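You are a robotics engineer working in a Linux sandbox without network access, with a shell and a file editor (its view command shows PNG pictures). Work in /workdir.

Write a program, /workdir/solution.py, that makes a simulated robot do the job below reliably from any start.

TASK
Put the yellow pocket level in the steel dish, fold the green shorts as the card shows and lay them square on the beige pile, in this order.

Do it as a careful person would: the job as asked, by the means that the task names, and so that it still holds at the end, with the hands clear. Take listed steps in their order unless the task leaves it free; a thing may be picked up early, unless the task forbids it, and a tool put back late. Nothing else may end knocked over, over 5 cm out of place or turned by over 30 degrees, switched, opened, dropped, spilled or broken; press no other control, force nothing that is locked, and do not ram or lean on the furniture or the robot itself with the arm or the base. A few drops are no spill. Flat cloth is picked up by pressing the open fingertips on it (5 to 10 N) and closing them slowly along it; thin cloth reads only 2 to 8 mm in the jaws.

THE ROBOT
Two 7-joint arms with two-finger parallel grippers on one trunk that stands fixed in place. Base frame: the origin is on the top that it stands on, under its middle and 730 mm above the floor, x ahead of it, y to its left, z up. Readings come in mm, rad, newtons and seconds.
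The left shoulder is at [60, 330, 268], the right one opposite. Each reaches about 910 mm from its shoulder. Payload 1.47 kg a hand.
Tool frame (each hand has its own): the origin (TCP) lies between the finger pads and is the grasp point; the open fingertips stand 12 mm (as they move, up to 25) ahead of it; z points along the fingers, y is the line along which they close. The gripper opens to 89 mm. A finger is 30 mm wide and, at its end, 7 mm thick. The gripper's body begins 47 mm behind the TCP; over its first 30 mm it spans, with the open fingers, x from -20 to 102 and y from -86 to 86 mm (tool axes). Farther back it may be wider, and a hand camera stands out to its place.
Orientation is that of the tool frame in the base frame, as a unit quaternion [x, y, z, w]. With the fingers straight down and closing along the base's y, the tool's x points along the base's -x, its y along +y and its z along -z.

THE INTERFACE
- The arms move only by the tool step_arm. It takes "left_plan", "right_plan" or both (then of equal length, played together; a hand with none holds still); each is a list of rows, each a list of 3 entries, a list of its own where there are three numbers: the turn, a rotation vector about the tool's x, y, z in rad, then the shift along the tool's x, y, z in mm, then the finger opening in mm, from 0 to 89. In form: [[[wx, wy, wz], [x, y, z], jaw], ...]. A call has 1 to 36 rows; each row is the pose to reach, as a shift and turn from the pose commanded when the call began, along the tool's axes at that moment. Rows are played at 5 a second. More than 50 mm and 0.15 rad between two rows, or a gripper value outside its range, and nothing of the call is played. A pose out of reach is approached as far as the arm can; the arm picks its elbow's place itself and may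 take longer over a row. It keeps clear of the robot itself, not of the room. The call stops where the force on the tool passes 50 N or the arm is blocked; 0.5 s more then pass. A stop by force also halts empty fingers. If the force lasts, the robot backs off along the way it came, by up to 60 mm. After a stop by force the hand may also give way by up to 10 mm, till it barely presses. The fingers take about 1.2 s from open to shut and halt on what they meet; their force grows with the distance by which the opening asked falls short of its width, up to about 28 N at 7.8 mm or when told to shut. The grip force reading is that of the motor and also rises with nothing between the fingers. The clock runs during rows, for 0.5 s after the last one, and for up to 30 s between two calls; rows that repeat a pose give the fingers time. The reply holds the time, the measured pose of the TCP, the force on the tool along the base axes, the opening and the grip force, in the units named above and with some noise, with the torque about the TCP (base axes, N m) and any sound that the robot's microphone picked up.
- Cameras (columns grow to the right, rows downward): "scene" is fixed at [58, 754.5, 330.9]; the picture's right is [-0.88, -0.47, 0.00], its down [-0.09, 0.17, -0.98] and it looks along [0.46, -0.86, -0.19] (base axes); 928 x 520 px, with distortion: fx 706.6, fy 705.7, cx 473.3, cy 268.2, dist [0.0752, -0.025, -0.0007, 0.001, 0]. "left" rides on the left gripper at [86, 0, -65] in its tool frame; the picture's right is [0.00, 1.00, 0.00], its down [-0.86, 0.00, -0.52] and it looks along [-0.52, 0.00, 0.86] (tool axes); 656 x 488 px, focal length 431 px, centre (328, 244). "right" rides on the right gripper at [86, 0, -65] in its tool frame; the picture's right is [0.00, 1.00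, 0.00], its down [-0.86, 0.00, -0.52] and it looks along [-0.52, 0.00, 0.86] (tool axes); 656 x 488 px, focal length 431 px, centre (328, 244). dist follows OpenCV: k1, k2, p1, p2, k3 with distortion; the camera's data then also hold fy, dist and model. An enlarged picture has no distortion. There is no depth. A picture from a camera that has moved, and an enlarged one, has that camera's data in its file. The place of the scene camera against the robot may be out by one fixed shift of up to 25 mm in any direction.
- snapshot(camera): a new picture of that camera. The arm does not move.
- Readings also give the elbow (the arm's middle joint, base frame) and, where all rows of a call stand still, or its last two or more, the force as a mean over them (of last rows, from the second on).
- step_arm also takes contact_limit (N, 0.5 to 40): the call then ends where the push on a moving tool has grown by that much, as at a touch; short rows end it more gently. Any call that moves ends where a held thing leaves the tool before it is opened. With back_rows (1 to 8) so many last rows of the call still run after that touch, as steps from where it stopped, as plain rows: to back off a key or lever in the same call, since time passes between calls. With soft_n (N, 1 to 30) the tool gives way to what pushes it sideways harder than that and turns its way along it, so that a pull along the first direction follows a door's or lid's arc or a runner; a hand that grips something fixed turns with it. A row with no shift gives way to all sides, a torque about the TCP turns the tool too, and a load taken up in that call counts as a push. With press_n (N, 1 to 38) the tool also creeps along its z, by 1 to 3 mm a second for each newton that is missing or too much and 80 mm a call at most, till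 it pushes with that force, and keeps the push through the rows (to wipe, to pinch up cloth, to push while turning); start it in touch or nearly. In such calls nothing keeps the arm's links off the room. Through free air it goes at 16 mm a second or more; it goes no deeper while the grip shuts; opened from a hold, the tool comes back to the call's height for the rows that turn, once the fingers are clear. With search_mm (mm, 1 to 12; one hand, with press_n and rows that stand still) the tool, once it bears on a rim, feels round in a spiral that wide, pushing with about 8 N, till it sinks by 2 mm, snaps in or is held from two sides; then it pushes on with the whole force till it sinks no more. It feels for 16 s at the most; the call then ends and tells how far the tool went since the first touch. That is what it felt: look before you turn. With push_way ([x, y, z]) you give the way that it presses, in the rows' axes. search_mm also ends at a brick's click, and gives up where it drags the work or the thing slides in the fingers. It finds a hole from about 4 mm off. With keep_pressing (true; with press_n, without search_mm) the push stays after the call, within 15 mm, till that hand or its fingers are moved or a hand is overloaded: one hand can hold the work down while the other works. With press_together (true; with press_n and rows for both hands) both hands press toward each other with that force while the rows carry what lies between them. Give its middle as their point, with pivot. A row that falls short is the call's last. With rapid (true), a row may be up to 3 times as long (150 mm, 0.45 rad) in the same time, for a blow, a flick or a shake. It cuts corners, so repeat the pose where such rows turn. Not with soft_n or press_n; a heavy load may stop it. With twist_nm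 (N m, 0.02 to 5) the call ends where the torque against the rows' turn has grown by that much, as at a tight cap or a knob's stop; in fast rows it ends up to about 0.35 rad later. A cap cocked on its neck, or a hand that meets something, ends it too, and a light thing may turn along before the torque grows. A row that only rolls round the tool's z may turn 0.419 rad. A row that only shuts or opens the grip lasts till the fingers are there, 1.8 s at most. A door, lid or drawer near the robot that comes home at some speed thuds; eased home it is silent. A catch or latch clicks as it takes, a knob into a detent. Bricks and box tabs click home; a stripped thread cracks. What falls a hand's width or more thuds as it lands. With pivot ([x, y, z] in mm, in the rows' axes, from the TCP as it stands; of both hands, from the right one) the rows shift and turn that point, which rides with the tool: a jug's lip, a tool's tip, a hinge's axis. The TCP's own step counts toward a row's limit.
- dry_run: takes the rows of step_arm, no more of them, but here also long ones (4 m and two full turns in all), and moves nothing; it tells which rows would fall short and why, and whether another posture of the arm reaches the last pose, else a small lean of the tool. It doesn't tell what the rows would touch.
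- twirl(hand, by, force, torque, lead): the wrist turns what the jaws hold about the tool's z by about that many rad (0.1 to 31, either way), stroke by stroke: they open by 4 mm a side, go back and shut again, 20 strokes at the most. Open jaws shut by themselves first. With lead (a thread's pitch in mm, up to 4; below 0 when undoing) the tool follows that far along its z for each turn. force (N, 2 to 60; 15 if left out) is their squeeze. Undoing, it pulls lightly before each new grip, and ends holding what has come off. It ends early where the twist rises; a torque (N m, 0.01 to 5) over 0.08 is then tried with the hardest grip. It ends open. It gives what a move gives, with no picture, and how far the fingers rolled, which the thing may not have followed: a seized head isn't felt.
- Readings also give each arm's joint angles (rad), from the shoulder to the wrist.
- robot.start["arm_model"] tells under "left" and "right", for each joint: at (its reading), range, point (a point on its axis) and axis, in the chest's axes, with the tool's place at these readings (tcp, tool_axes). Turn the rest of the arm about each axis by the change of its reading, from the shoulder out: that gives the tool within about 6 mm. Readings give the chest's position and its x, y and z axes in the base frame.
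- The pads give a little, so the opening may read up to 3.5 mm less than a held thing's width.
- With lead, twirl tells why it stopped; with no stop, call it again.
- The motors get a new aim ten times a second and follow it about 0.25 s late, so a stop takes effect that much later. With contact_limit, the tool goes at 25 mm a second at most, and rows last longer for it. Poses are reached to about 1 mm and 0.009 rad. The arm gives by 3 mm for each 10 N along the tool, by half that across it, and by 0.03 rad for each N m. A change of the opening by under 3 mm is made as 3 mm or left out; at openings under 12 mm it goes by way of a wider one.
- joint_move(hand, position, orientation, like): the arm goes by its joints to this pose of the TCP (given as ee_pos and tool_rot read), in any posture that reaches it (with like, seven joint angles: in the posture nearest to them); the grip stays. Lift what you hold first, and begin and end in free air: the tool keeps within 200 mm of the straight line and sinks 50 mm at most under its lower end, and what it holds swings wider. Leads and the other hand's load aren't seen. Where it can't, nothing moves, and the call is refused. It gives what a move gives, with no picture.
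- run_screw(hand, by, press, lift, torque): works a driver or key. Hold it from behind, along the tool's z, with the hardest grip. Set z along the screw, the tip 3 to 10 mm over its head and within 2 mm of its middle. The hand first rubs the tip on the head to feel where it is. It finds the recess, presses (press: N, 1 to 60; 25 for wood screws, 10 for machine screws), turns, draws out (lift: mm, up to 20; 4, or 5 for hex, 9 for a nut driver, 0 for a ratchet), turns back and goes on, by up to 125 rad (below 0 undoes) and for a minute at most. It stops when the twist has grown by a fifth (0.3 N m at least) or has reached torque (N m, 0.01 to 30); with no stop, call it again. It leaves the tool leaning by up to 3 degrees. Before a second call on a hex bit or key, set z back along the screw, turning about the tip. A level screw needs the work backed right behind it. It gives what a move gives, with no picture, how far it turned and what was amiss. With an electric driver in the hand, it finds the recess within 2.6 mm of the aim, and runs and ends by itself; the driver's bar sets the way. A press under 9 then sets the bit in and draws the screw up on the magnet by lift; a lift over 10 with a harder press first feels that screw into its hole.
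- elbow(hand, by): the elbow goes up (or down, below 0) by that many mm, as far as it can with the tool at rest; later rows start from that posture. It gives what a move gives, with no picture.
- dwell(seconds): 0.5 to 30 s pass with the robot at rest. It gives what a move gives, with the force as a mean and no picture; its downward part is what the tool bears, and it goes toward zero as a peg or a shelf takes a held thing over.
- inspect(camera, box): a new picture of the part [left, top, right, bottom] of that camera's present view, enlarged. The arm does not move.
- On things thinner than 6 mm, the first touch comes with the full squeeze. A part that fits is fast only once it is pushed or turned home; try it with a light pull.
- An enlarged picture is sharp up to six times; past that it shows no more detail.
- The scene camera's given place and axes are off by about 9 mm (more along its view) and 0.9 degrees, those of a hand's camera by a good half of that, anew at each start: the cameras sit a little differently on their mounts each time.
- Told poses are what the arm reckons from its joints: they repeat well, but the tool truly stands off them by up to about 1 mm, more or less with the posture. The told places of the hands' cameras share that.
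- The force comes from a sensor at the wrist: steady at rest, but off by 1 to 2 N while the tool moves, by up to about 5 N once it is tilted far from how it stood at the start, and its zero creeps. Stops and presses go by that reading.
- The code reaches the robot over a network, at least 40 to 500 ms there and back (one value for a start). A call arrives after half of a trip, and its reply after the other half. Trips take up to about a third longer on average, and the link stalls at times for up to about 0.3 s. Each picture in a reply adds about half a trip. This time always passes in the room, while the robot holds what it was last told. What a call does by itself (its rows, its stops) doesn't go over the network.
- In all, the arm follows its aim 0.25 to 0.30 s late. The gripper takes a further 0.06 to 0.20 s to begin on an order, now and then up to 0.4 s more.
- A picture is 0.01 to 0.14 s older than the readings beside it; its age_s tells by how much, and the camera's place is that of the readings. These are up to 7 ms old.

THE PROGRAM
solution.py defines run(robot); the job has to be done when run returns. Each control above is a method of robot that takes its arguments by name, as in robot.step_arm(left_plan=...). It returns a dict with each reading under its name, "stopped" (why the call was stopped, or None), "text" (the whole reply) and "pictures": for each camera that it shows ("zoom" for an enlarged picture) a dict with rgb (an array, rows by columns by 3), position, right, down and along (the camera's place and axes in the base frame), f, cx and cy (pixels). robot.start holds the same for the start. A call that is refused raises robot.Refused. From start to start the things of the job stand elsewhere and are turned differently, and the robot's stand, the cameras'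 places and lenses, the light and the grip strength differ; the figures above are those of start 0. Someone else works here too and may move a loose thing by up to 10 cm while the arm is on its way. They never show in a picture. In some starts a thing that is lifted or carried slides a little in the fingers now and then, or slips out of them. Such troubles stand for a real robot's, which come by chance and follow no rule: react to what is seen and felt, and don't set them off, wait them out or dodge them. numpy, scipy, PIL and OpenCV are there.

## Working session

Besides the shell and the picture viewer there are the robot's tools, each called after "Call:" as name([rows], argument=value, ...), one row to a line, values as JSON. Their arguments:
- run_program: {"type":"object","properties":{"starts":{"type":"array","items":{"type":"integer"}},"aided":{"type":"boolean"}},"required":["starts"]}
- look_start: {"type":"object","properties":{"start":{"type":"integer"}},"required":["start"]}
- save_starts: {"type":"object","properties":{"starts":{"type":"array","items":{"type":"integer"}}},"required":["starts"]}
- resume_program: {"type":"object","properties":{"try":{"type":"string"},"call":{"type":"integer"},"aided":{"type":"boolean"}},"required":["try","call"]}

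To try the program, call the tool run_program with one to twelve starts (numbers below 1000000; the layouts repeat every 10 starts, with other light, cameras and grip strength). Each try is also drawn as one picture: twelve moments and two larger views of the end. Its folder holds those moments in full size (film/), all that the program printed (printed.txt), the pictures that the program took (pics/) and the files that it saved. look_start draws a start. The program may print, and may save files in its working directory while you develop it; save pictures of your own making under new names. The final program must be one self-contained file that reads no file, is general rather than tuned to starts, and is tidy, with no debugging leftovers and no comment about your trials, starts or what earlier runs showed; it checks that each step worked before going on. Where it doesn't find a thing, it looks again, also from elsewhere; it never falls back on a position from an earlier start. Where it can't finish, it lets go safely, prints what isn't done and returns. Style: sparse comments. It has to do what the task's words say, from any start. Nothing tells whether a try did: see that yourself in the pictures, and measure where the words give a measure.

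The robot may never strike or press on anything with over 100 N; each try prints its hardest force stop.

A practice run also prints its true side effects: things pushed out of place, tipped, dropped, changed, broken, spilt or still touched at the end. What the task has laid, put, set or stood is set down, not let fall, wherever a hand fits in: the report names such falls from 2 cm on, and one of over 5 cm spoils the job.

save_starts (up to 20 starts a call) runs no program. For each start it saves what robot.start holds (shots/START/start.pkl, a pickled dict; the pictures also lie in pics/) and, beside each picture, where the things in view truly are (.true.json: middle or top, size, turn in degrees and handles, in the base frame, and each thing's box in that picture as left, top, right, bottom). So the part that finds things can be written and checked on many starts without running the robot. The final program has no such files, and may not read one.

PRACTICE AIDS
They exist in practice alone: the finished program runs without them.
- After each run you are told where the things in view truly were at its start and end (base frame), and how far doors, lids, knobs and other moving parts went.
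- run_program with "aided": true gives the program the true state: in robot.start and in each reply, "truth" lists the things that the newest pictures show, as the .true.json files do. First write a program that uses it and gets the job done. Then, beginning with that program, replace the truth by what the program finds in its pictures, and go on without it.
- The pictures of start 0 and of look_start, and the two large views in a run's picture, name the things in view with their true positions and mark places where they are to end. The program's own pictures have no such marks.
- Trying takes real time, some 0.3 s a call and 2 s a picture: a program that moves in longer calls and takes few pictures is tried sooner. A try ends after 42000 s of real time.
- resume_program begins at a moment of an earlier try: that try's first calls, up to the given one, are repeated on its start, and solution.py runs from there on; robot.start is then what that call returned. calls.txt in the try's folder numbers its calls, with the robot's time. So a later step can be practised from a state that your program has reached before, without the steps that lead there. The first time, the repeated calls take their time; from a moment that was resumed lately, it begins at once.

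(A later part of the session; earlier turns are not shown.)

Call:
run_program(starts=[300,39,310,311,312,313,314,315,316,317,318,339], aided=true)

```text
start 300: the program ran to its end; ended at 76 s after 54 calls; force stops 0; side effects: none; picture: runs/050_start300/film.png
truly, at the start (base frame, mm): yellow pocket level middle [279.0, -401.0, 16.0], turned 145.0 degrees; steel dish top [407.0, -601.0, 4.0], turned -113.0 degrees; green work shorts middle [326.0, -117.0, 27.0], its own corners (two of the hem, then the upper outer ends) [[300.0, -87.0, 1.0], [252.0, -182.0, 1.0], [446.0, -187.0, 2.0], [377.0, -58.0, 1.0]], the middle of its top edge [436.0, -36.0, 1.0], 24% lying open; folding card middle [612.0, 145.0, 130.0], turned -95.0 degrees; folded beige shorts middle [345.0, 255.0, 24.0], turned -95.0 degrees; folded beige shorts middle [325.0, 249.0, 8.0], turned -97.0 degrees
truly, at the end (base frame, mm): yellow pocket level middle [413.0, -612.0, 20.0], turned 155.0 degrees; steel dish top [407.0, -601.0, 4.0], turned -113.0 degrees; green work shorts middle [326.0, -117.0, 27.0], its own corners (two of the hem, then the upper outer ends) [[300.0, -87.0, 1.0], [252.0, -182.0, 1.0], [446.0, -187.0, 2.0], [377.0, -58.0, 1.0]], the middle of its top edge [436.0, -36.0, 1.0], 24% lying open; steel dish middle [407.0, -601.0, 10.0], turned -113.0 degrees; folded beige shorts middle [345.0, 255.0, 24.0], turned -95.0 degrees; folded beige shorts middle [325.0, 249.0, 8.0], turned -97.0 degrees

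start 39: the program ran to its end; ended at 86 s after 53 calls; force stops 0; side effects: none; picture: runs/050_start39/film.png
truly, at the start (base frame, mm): yellow pocket level middle [61.0, -172.0, 16.0], turned 145.0 degrees; steel dish top [313.0, -265.0, 4.0], turned -80.0 degrees; green work shorts middle [316.0, 119.0, 27.0], its own corners (two of the hem, then the upper outer ends) [[280.0, 135.0, 1.0], [277.0, 29.0, 1.0], [454.0, 106.0, 2.0], [337.0, 194.0, 1.0]], the middle of its top edge [381.0, 239.0, 1.0], 24% lying open; steel dish middle [313.0, -265.0, 10.0], turned -80.0 degrees
truly, at the end (base frame, mm): yellow pocket level middle [321.0, -273.0, 20.0], turned 10.0 degrees; steel dish top [314.0, -268.0, 4.0], turned -80.0 degrees; green work shorts middle [316.0, 119.0, 27.0], its own corners (two of the hem, then the upper outer ends) [[280.0, 135.0, 1.0], [277.0, 29.0, 1.0], [454.0, 106.0, 2.0], [337.0, 194.0, 1.0]], the middle of its top edge [381.0, 239.0, 1.0], 24% lying open; steel dish middle [314.0, -268.0, 10.0], turned -80.0 degrees; folded beige shorts middle [306.0, 510.0, 24.0], turned -81.0 degrees; folded beige shorts middle [291.0, 500.0, 8.0], turned -83.0 degrees; folding card middle [616.0, 419.0, 130.0], turned -86.0 degrees

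start 310: the program ran to its end; ended at 65 s after 41 calls; force stops 0; side effects: none; picture: runs/050_start310/film.png
truly, at the start (base frame, mm): yellow pocket level middle [279.0, -401.0, 16.0], turned 145.0 degrees; steel dish top [407.0, -601.0, 4.0], turned -113.0 degrees; green work shorts middle [326.0, -117.0, 27.0], its own corners (two of the hem, then the upper outer ends) [[300.0, -87.0, 1.0], [252.0, -182.0, 1.0], [446.0, -187.0, 2.0], [377.0, -58.0, 1.0]], the middle of its top edge [436.0, -36.0, 1.0], 24% lying open; folding card middle [612.0, 145.0, 130.0], turned -95.0 degrees; folded beige shorts middle [345.0, 255.0, 24.0], turned -95.0 degrees; folded beige shorts middle [325.0, 249.0, 8.0], turned -97.0 degrees
truly, at the end (base frame, mm): yellow pocket level middle [414.0, -610.0, 20.0], turned 160.0 degrees; steel dish top [408.0, -601.0, 4.0], turned -113.0 degrees; green work shorts middle [326.0, -117.0, 27.0], its own corners (two of the hem, then the upper outer ends) [[300.0, -87.0, 1.0], [252.0, -182.0, 1.0], [446.0, -187.0, 2.0], [377.0, -58.0, 1.0]], the middle of its top edge [436.0, -36.0, 1.0], 24% lying open; steel dish middle [408.0, -601.0, 10.0], turned -113.0 degrees; folded beige shorts middle [345.0, 255.0, 24.0], turned -95.0 degrees; folded beige shorts middle [325.0, 249.0, 8.0], turned -97.0 degrees

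start 311: the program ran to its end; ended at 56 s after 39 calls; force stops 0; side effects: none; picture: runs/050_start311/film.png
truly, at the start (base frame, mm): yellow pocket level middle [373.0, -72.0, 16.0], turned -42.0 degrees; steel dish top [140.0, -160.0, 4.0], turned -80.0 degrees; green work shorts middle [303.0, 218.0, 27.0], its own corners (two of the hem, then the upper outer ends) [[271.0, 243.0, 1.0], [242.0, 140.0, 1.0], [433.0, 172.0, 2.0], [341.0, 286.0, 1.0]], the middle of its top edge [395.0, 318.0, 1.0], 24% lying open; folding card middle [542.0, 535.0, 130.0], turned -85.0 degrees; steel dish middle [140.0, -160.0, 10.0], turned -80.0 degrees
truly, at the end (base frame, mm): yellow pocket level middle [157.0, -167.0, 20.0], turned 10.0 degrees; steel dish top [140.0, -160.0, 4.0], turned -80.0 degrees; green work shorts middle [303.0, 218.0, 27.0], its own corners (two of the hem, then the upper outer ends) [[271.0, 243.0, 1.0], [242.0, 140.0, 1.0], [433.0, 172.0, 2.0], [341.0, 286.0, 1.0]], the middle of its top edge [395.0, 318.0, 1.0], 24% lying open; steel dish middle [140.0, -160.0, 10.0], turned -80.0 degrees; folding card middle [542.0, 535.0, 130.0], turned -85.0 degrees; folded beige shorts middle [227.0, 604.0, 24.0], turned -95.0 degrees; folded beige shorts middle [207.0, 599.0, 8.0], turned -98.0 degrees

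start 312: the program ran to its end; ended at 61 s after 43 calls; force stops 0; side effects: none; picture: runs/050_start312/film.png
truly, at the start (base frame, mm): yellow pocket level middle [344.0, -123.0, 16.0], turned -94.0 degrees; steel dish top [266.0, -310.0, 4.0], turned -64.0 degrees; green work shorts middle [338.0, 153.0, 27.0], its own corners (two of the hem, then the upper outer ends) [[308.0, 180.0, 1.0], [273.0, 79.0, 1.0], [465.0, 99.0, 2.0], [381.0, 219.0, 1.0]], the middle of its top edge [436.0, 248.0, 1.0], 24% lying open; steel dish middle [266.0, -310.0, 10.0], turned -64.0 degrees; folding card middle [626.0, 422.0, 130.0], turned -94.0 degrees
truly, at the end (base frame, mm): yellow pocket level middle [274.0, -323.0, 20.0], turned -155.0 degrees; steel dish top [266.0, -310.0, 4.0], turned -64.0 degrees; green work shorts middle [338.0, 153.0, 27.0], its own corners (two of the hem, then the upper outer ends) [[308.0, 180.0, 1.0], [273.0, 79.0, 1.0], [465.0, 99.0, 2.0], [381.0, 219.0, 1.0]], the middle of its top edge [436.0, 248.0, 1.0], 24% lying open; folded beige shorts middle [326.0, 499.0, 24.0], turned -104.0 degrees; folded beige shorts middle [313.0, 501.0, 8.0], turned -107.0 degrees; folding card middle [626.0, 422.0, 130.0], turned -94.0 degrees

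start 313: the program ran to its end; ended at 66 s after 39 calls; force stops 0; side effects: none; picture: runs/050_start313/film.png
truly, at the start (base frame, mm): yellow pocket level middle [227.0, -83.0, 16.0], turned 154.0 degrees; steel dish top [318.0, -234.0, 4.0], turned -178.0 degrees; green work shorts middle [294.0, 156.0, 27.0], its own corners (two of the hem, then the upper outer ends) [[269.0, 187.0, 1.0], [220.0, 92.0, 1.0], [413.0, 85.0, 2.0], [346.0, 215.0, 1.0]], the middle of its top edge [405.0, 236.0, 1.0], 24% lying open; steel dish middle [318.0, -234.0, 10.0], turned -178.0 degrees; folding card middle [622.0, 508.0, 130.0], turned -87.0 degrees; folded beige shorts middle [355.0, 509.0, 24.0], turned -98.0 degrees
truly, at the end (base frame, mm): yellow pocket level middle [321.0, -229.0, 20.0], turned -90.0 degrees; steel dish top [318.0, -234.0, 4.0], turned -178.0 degrees; green work shorts middle [294.0, 156.0, 27.0], its own corners (two of the hem, then the upper outer ends) [[269.0, 187.0, 1.0], [220.0, 92.0, 1.0], [413.0, 85.0, 2.0], [346.0, 215.0, 1.0]], the middle of its top edge [405.0, 236.0, 1.0], 24% lying open; steel dish middle [318.0, -234.0, 10.0], turned -178.0 degrees; folded beige shorts middle [355.0, 509.0, 24.0], turned -98.0 degrees; folded beige shorts middle [337.0, 506.0, 8.0], turned -100.0 degrees

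start 314: the program ran to its end; ended at 57 s after 40 calls; force stops 0; side effects: none; picture: runs/050_start314/film.png
truly, at the start (base frame, mm): yellow pocket level middle [241.0, -124.0, 16.0], turned 55.0 degrees; steel dish top [386.0, -208.0, 4.0], turned -106.0 degrees; green work shorts middle [293.0, 217.0, 27.0], its own corners (two of the hem, then the upper outer ends) [[263.0, 243.0, 1.0], [228.0, 143.0, 1.0], [420.0, 162.0, 2.0], [336.0, 282.0, 1.0]], the middle of its top edge [391.0, 311.0, 1.0], 24% lying open; steel dish middle [386.0, -208.0, 10.0], turned -106.0 degrees
truly, at the end (base frame, mm): yellow pocket level middle [389.0, -217.0, 20.0], turned -15.0 degrees; steel dish top [386.0, -208.0, 4.0], turned -106.0 degrees; green work shorts middle [293.0, 217.0, 27.0], its own corners (two of the hem, then the upper outer ends) [[263.0, 243.0, 1.0], [228.0, 143.0, 1.0], [420.0, 162.0, 2.0], [336.0, 282.0, 1.0]], the middle of its top edge [391.0, 311.0, 1.0], 24% lying open; steel dish middle [386.0, -208.0, 10.0], turned -106.0 degrees; folding card middle [561.0, 528.0, 130.0], turned -87.0 degrees; folded beige shorts middle [202.0, 597.0, 24.0], turned -67.0 degrees; folded beige shorts middle [181.0, 593.0, 8.0], turned -70.0 degrees

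start 315: the program ran to its end; ended at 71 s after 38 calls; force stops 0; side effects: none; picture: runs/050_start315/film.png
truly, at the start (base frame, mm): yellow pocket level middle [417.0, -161.0, 16.0], turned 72.0 degrees; steel dish top [186.0, -99.0, 4.0], turned 114.0 degrees; green work shorts middle [339.0, 148.0, 27.0], its own corners (two of the hem, then the upper outer ends) [[314.0, 179.0, 1.0], [264.0, 85.0, 1.0], [458.0, 76.0, 2.0], [392.0, 206.0, 1.0]], the middle of its top edge [451.0, 227.0, 1.0], 24% lying open; steel dish middle [186.0, -99.0, 10.0], turned 114.0 degrees; folding card middle [645.0, 479.0, 130.0], turned -91.0 degrees; folded beige shorts middle [355.0, 545.0, 24.0], turned -73.0 degrees; folded beige shorts middle [338.0, 538.0, 8.0], turned -75.0 degrees
truly, at the end (base frame, mm): yellow pocket level middle [194.0, -106.0, 20.0], turned 25.0 degrees; steel dish top [186.0, -99.0, 4.0], turned 114.0 degrees; green work shorts middle [339.0, 148.0, 27.0], its own corners (two of the hem, then the upper outer ends) [[314.0, 179.0, 1.0], [264.0, 85.0, 1.0], [458.0, 76.0, 2.0], [392.0, 206.0, 1.0]], the middle of its top edge [451.0, 227.0, 1.0], 24% lying open; steel dish middle [186.0, -99.0, 10.0], turned 114.0 degrees

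start 316: the program ran to its end; ended at 62 s after 37 calls; force stops 0; side effects: none; picture: runs/050_start316/film.png
truly, at the start (base frame, mm): yellow pocket level middle [276.0, -66.0, 16.0], turned -144.0 degrees; steel dish top [323.0, -267.0, 4.0], turned -109.0 degrees; green work shorts middle [302.0, 158.0, 27.0], its own corners (two of the hem, then the upper outer ends) [[271.0, 183.0, 1.0], [240.0, 81.0, 1.0], [432.0, 109.0, 2.0], [342.0, 224.0, 1.0]], the middle of its top edge [396.0, 256.0, 1.0], 24% lying open; steel dish middle [323.0, -267.0, 10.0], turned -109.0 degrees; folding card middle [570.0, 542.0, 130.0], turned -92.0 degrees
truly, at the end (base frame, mm): yellow pocket level middle [339.0, -280.0, 20.0], turned 160.0 degrees; steel dish top [323.0, -267.0, 4.0], turned -109.0 degrees; green work shorts middle [302.0, 158.0, 27.0], its own corners (two of the hem, then the upper outer ends) [[271.0, 183.0, 1.0], [240.0, 81.0, 1.0], [432.0, 109.0, 2.0], [342.0, 224.0, 1.0]], the middle of its top edge [396.0, 256.0, 1.0], 24% lying open; steel dish middle [323.0, -267.0, 10.0], turned -109.0 degrees; folding card middle [570.0, 542.0, 130.0], turned -92.0 degrees; folded beige shorts middle [182.0, 597.0, 24.0], turned -98.0 degrees; folded beige shorts middle [164.0, 594.0, 8.0], turned -101.0 degrees

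start 317: the program ran to its end; ended at 58 s after 36 calls; force stops 0; side effects: none; picture: runs/050_start317/film.png
truly, at the start (base frame, mm): yellow pocket level middle [198.0, -185.0, 16.0], turned -168.0 degrees; steel dish top [330.0, -230.0, 4.0], turned -153.0 degrees; green work shorts middle [361.0, 179.0, 27.0], its own corners (two of the hem, then the upper outer ends) [[331.0, 205.0, 1.0], [298.0, 104.0, 1.0], [490.0, 127.0, 2.0], [403.0, 245.0, 1.0]], the middle of its top edge [457.0, 275.0, 1.0], 24% lying open; steel dish middle [330.0, -230.0, 10.0], turned -153.0 degrees
truly, at the end (base frame, mm): yellow pocket level middle [342.0, -238.0, 20.0], turned 115.0 degrees; steel dish top [330.0, -230.0, 4.0], turned -153.0 degrees; green work shorts middle [361.0, 179.0, 27.0], its own corners (two of the hem, then the upper outer ends) [[331.0, 205.0, 1.0], [298.0, 104.0, 1.0], [490.0, 127.0, 2.0], [403.0, 245.0, 1.0]], the middle of its top edge [457.0, 275.0, 1.0], 24% lying open; steel dish middle [330.0, -230.0, 10.0], turned -153.0 degrees; folded beige shorts middle [310.0, 507.0, 24.0], turned -94.0 degrees; folded beige shorts middle [289.0, 500.0, 8.0], turned -97.0 degrees

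start 318: the program ran to its end; ended at 79 s after 40 calls; force stops 0; side effects: none; picture: runs/050_start318/film.png
truly, at the start (base frame, mm): yellow pocket level middle [147.0, -170.0, 16.0], turned -135.0 degrees; steel dish top [400.0, -306.0, 4.0], turned -91.0 degrees; green work shorts middle [338.0, -16.0, 27.0], its own corners (two of the hem, then the upper outer ends) [[306.0, 8.0, 1.0], [281.0, -96.0, 1.0], [470.0, -57.0, 2.0], [374.0, 53.0, 1.0]], the middle of its top edge [426.0, 88.0, 1.0], 24% lying open; folding card middle [620.0, 200.0, 130.0], turned -90.0 degrees; steel dish middle [400.0, -306.0, 10.0], turned -91.0 degrees; folded beige shorts middle [369.0, 318.0, 24.0], turned -90.0 degrees; folded beige shorts middle [350.0, 305.0, 8.0], turned -93.0 degrees
truly, at the end (base frame, mm): yellow pocket level middle [403.0, -312.0, 20.0], turned -180.0 degrees; steel dish top [400.0, -306.0, 4.0], turned -91.0 degrees; green work shorts middle [338.0, -16.0, 27.0], its own corners (two of the hem, then the upper outer ends) [[306.0, 8.0, 1.0], [281.0, -96.0, 1.0], [470.0, -57.0, 2.0], [374.0, 53.0, 1.0]], the middle of its top edge [426.0, 88.0, 1.0], 24% lying open; steel dish middle [400.0, -306.0, 10.0], turned -91.0 degrees; folded beige shorts middle [369.0, 318.0, 24.0], turned -90.0 degrees; folded beige shorts middle [350.0, 305.0, 8.0], turned -93.0 degrees

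start 339: the program ran to its end; ended at 61 s after 39 calls; force stops 0; side effects: none; picture: runs/050_start339/film.png
truly, at the start (base frame, mm): yellow pocket level middle [61.0, -172.0, 16.0], turned 145.0 degrees; steel dish top [313.0, -265.0, 4.0], turned -80.0 degrees; green work shorts middle [316.0, 119.0, 27.0], its own corners (two of the hem, then the upper outer ends) [[280.0, 135.0, 1.0], [277.0, 29.0, 1.0], [454.0, 107.0, 2.0], [337.0, 194.0, 1.0]], the middle of its top edge [381.0, 239.0, 1.0], 24% lying open; steel dish middle [313.0, -265.0, 10.0], turned -80.0 degrees
truly, at the end (base frame, mm): yellow pocket level middle [323.0, -270.0, 20.0], turned 9.0 degrees; steel dish top [313.0, -265.0, 4.0], turned -80.0 degrees; green work shorts middle [316.0, 119.0, 27.0], its own corners (two of the hem, then the upper outer ends) [[280.0, 135.0, 1.0], [277.0, 29.0, 1.0], [454.0, 107.0, 2.0], [337.0, 194.0, 1.0]], the middle of its top edge [381.0, 239.0, 1.0], 24% lying open; steel dish middle [313.0, -265.0, 10.0], turned -80.0 degrees; folded beige shorts middle [306.0, 510.0, 24.0], turned -81.0 degrees; folded beige shorts middle [291.0, 500.0, 8.0], turned -83.0 degrees; folding card middle [616.0, 419.0, 130.0], turned -86.0 degrees
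```

```bash
cd /workdir && for n in 300 39 310 311 312 313 314 315 316 317 318 339; do echo "== $n"; grep -E "^level|level gripped|level carried|level released|!!|Not done" runs/050_start$n/log.txt runs/050_start$n/printed.txt -h | cut -c1-100; done
```

```text
== 300
level (284,-403,144.6) dish (406,-610,155.0) [188.2 129.2]
   level gripped t=42.6 real=123 | r [273, -402, 29] g0.0 F[-0.1, -0.1, 0.0]
   level carried t=42.6 real=123 | r [273, -402, 29] g0.0 F[-0.1, -0.1, 0.0]
   level released t=44.8 real=129 | r [273, -402, 29] g32.0 F[0.1, -0.2, 0.0]
level (299,-352,139.4) dish (406,-612,155.0) [227.7 171.9]
   level gripped t=60.9 real=174 | r [291, -350, 30] g17.9 F[-0.1, 0.0, 0.6]
   !! stopped in row 1 (right hand): the force on the tool changed by as much as was asked; the comm
   level carried t=68.1 real=204 | r [409, -612, 34] g17.9 F[0.7, -0.4, 2.9]
   level released t=69.7 real=208 | r [408, -611, 32] g32.0 F[-0.2, -0.3, -0.1]
level (412,-615,153.7) dish (406,-612,155.0) [-39.9 -26.1]
== 39
level (61,-172,144.1) dish (316,-276,10.0) [224.4 162.9]
   !! stopped in row 1 (right hand): the force on the tool changed by as much as was asked; the comm
   level gripped t=49.3 real=141 | r [65, -172, 28] g0.0 F[0.3, 0.0, -0.5]
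   level carried t=49.3 real=141 | r [65, -172, 28] g0.0 F[0.3, 0.0, -0.5]
   level released t=51.4 real=146 | r [65, -172, 29] g32.0 F[-0.3, -0.8, 1.2]
level (142,-208,143.9) dish (316,-276,10.0) [136.6  76.6]
   level gripped t=68.7 real=195 | r [150, -212, 29] g18.0 F[0.4, -0.1, -0.1]
   !! stopped in row 1 (right hand): the force on the tool changed by as much as was asked; the comm
   !! stopped in row 1 (right hand): the force on the tool changed by as much as was asked; the comm
   level carried t=78.5 real=236 | r [316, -277, 33] g18.0 F[-0.2, 0.5, 0.8]
   level released t=79.9 real=241 | r [317, -277, 34] g32.0 F[-1.0, 0.7, 3.1]
level (320,-273,10.6) dish (326,-278,10.0) [-37.8 -28.2]
== 310
level (278,-401,145.7) dish (408,-608,160.0) [192.5 134.2]
   level gripped t=49.9 real=141 | r [274, -395, 30] g17.9 F[0.2, 0.0, 0.1]
   !! stopped in row 1 (right hand): the force on the tool changed by as much as was asked; the comm
   level carried t=57.1 real=167 | r [407, -608, 34] g17.9 F[-0.3, 0.1, 2.5]
   level released t=58.6 real=171 | r [407, -608, 32] g31.9 F[0.1, 0.1, -0.1]
level (414,-610,160.0) dish (410,-604,155.0) [-39.4 -26.9]
== 311
level (372,-73,138.3) dish (150,-168,10.0) [153.5 190.1]
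   level gripped t=43.0 real=126 | r [367, -66, 30] g17.9 F[0.0, 0.1, 0.1]
   !! stopped in row 1 (right hand): the force on the tool changed by as much as was asked; the comm
   !! stopped in row 1 (right hand): the force on the tool changed by as much as was asked; the comm
   level carried t=49.8 real=150 | r [150, -166, 37] g17.9 F[0.1, -0.1, 0.2]
   level released t=51.0 real=154 | r [150, -166, 37] g32.0 F[-0.1, 0.1, 0.0]
level (152,-167,10.3) dish (152,-168,10.0) [-32.4 -33.6]
== 312
level (344,-124,86.1) dish (270,-324,25.0) [163.9 101.4]
   level gripped t=45.0 real=132 | r [346, -126, 29] g18.1 F[-0.2, 0.1, 0.1]
   !! stopped in row 1 (right hand): the force on the tool changed by as much as was asked; the comm
   !! stopped in row 1 (right hand): the force on the tool changed by as much as was asked; the comm
   level carried t=52.1 real=160 | r [271, -324, 33] g18.1 F[-0.6, 0.2, 0.6]
   level released t=53.4 real=163 | r [271, -324, 33] g31.8 F[-0.4, 0.3, 0.0]
level (275,-325,23.9) dish (270,-314,40.0) [-28.9 -31. ]
== 313
level (226,-84,153.8) dish (320,-236,90.0) [125.1  74.9]
   level gripped t=48.1 real=137 | r [220, -81, 29] g18.0 F[-0.4, -0.2, 0.3]
   !! stopped in row 1 (right hand): the force on the tool changed by as much as was asked; the comm
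   level carried t=57.0 real=171 | r [321, -236, 33] g18.0 F[-0.5, 0.3, 0.4]
   level released t=58.7 real=175 | r [321, -236, 32] g32.0 F[-0.3, 0.0, 0.0]
level (320,-230,89.2) dish (320,-236,90.0) [-26.9 -39.1]
== 314
level (240,-124,55.6) dish (386,-216,165.0) [ 94. 110.]
   level gripped t=43.0 real=124 | r [241, -127, 29] g17.8 F[0.2, 0.1, 0.4]
   !! stopped in row 1 (right hand): the force on the tool changed by as much as was asked; the comm
   !! stopped in row 1 (right hand): the force on the tool changed by as much as was asked; the comm
   level carried t=50.6 real=159 | r [386, -217, 33] g17.8 F[-0.2, 0.1, 0.1]
   level released t=51.8 real=163 | r [386, -217, 33] g31.8 F[-0.1, 0.2, 0.1]
level (389,-219,164.2) dish (386,-216,165.0) [-36.5 -29.5]
== 315
level (418,-161,71.7) dish (190,-108,25.0) [157.9 152.5]
   level gripped t=52.1 real=148 | r [415, -164, 28] g18.0 F[-0.2, 0.0, 0.1]
   level carried t=58.2 real=170 | r [190, -107, 32] g18.0 F[0.1, 0.0, 1.7]
   level released t=59.9 real=175 | r [190, -107, 32] g32.0 F[-0.1, 0.0, 0.0]
level (192,-103,25.8) dish (194,-106,25.0) [-33.7 -32.3]
== 316
level (280,-72,36.7) dish (332,-278,160.0) [156.9 122.1]
   level gripped t=47.9 real=135 | r [270, -70, 28] g18.0 F[0.4, 0.1, -0.1]
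   level carried t=53.9 real=156 | r [332, -278, 32] g18.0 F[0.1, -0.4, 1.5]
   level released t=55.6 real=160 | r [332, -278, 32] g32.1 F[0.3, 0.1, 0.0]
level (338,-284,159.7) dish (332,-278,160.0) [-40.9 -25.1]
== 317
level (197,-182,13.3) dish (342,-236,115.0) [ 47.6 103.8]
   level gripped t=43.6 real=127 | r [194, -181, 30] g17.9 F[0.3, 0.1, -0.1]
   level carried t=50.2 real=158 | r [342, -235, 33] g17.9 F[1.0, 0.2, 1.3]
   level released t=52.0 real=163 | r [341, -235, 31] g32.0 F[0.4, 0.3, -0.2]
level (343,-236,115.9) dish (338,-238,115.0) [-32.9 -33.1]
== 318
level (148,-169,45.2) dish (404,-312,0.0) [204.5 225.1]
   level gripped t=59.8 real=172 | r [145, -166, 29] g18.0 F[0.2, 0.2, -0.1]
   !! stopped in row 1 (right hand): the force on the tool changed by as much as was asked; the comm
   level carried t=68.3 real=205 | r [404, -311, 33] g18.0 F[-0.3, -0.1, 3.1]
   level released t=70.7 real=214 | r [404, -311, 33] g32.0 F[0.1, 0.1, -0.1]
level (404,-312,0.1) dish (404,-312,0.0) [-32.9 -33.1]
== 339
level (62,-174,144.4) dish (320,-276,10.0) [226.9 165.6]
   !! stopped in row 1 (right hand): the force on the tool changed by as much as was asked; the comm
   level gripped t=45.4 real=137 | r [66, -172, 30] g17.8 F[-0.1, -0.7, 6.3]
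   !! stopped in row 1 (right hand): the force on the tool changed by as much as was asked; the comm
   !! stopped in row 1 (right hand): the force on the tool changed by as much as was asked; the comm
   level carried t=54.5 real=174 | r [320, -276, 34] g17.8 F[-0.3, 0.2, 0.7]
   level released t=55.8 real=177 | r [320, -276, 34] g31.8 F[-0.2, 0.0, 0.1]
level (324,-272,8.7) dish (326,-274,10.0) [-34.5 -31.5]
```

```bash
cd /workdir && sed -i '/if "truth" in robot.start: return job.let_go()  #dev/d' src/f_job.py && python3 build.py final && cp solution.py final_050.py && diff final_046.py solution.py; echo ---; grep -nE 'truth|open\(|#dev|imwrite|GHOST|\bV\.' solution.py; echo --- ; timeout 500 python3 tmp/mf.py 044_start247 2>&1 | tail -8; cmp solution.py final_050.py && echo intact; tail -14 solution.py
```

```text
ok 1498
998c998
<         """The goals that lift the level, carry it over the dish and set it down."""
---
>         """The goals that lift the level, take it over the rim with room for a slide in the fingers, and set it down."""
1005c1005,1006
<             goals = [{hand: (at(grip.point, z + 51), held)}, {hand: (at(spot, z + 51), R)}, {hand: (at(spot, z + 3),)}]
---
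>             rim = spot + min(norm(grip.point - spot), 45) * unit(grip.point - spot)
>             goals = [{hand: (at(xy, z + up), axes)} for xy, up, axes in ((grip.point, 51, held), (rim, 85, R), (spot, 51, R), (spot, 3, R))]
1034c1035
<         lift, across, down = self.level_way(hand, grip, z)
---
>         *across, down = self.level_way(hand, grip, z)
1041c1042
<             arms.go(lift, across, step=30, hold=1)
---
>             arms.go(*across, step=30, hold=1)
1045c1046
<                 arms.go(across, lift, step=30, hold=1)
---
>                 arms.go(*across[::-1], step=30, hold=1)
1048c1049,1050
<         arms.go({hand: (None, None, max(arms.gap(hand), 18) + 14)}, {hand: (arms.pos(hand) + [0, 0, 60],)})
---
>         arms.go({hand: (None, None, max(arms.gap(hand), 18) + 14)}, hold=2)
>         arms.go({hand: (arms.pos(hand) + [0, 0, 60],)})
---
---
undefined []
unused ['namedtuple', 'run']
done 94 243.59999999999988 pictures left 1
intact
                break
        raise Trouble("the shorts are not folded neatly on the pile")


def run(robot):
    job = Job(robot)
    try:
        job.survey()
        job.put_level()
        job.fold()
        job.put_level()
    except (Trouble, robot.Refused) as why:
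        print("Not done:", why)
    job.let_go()
```

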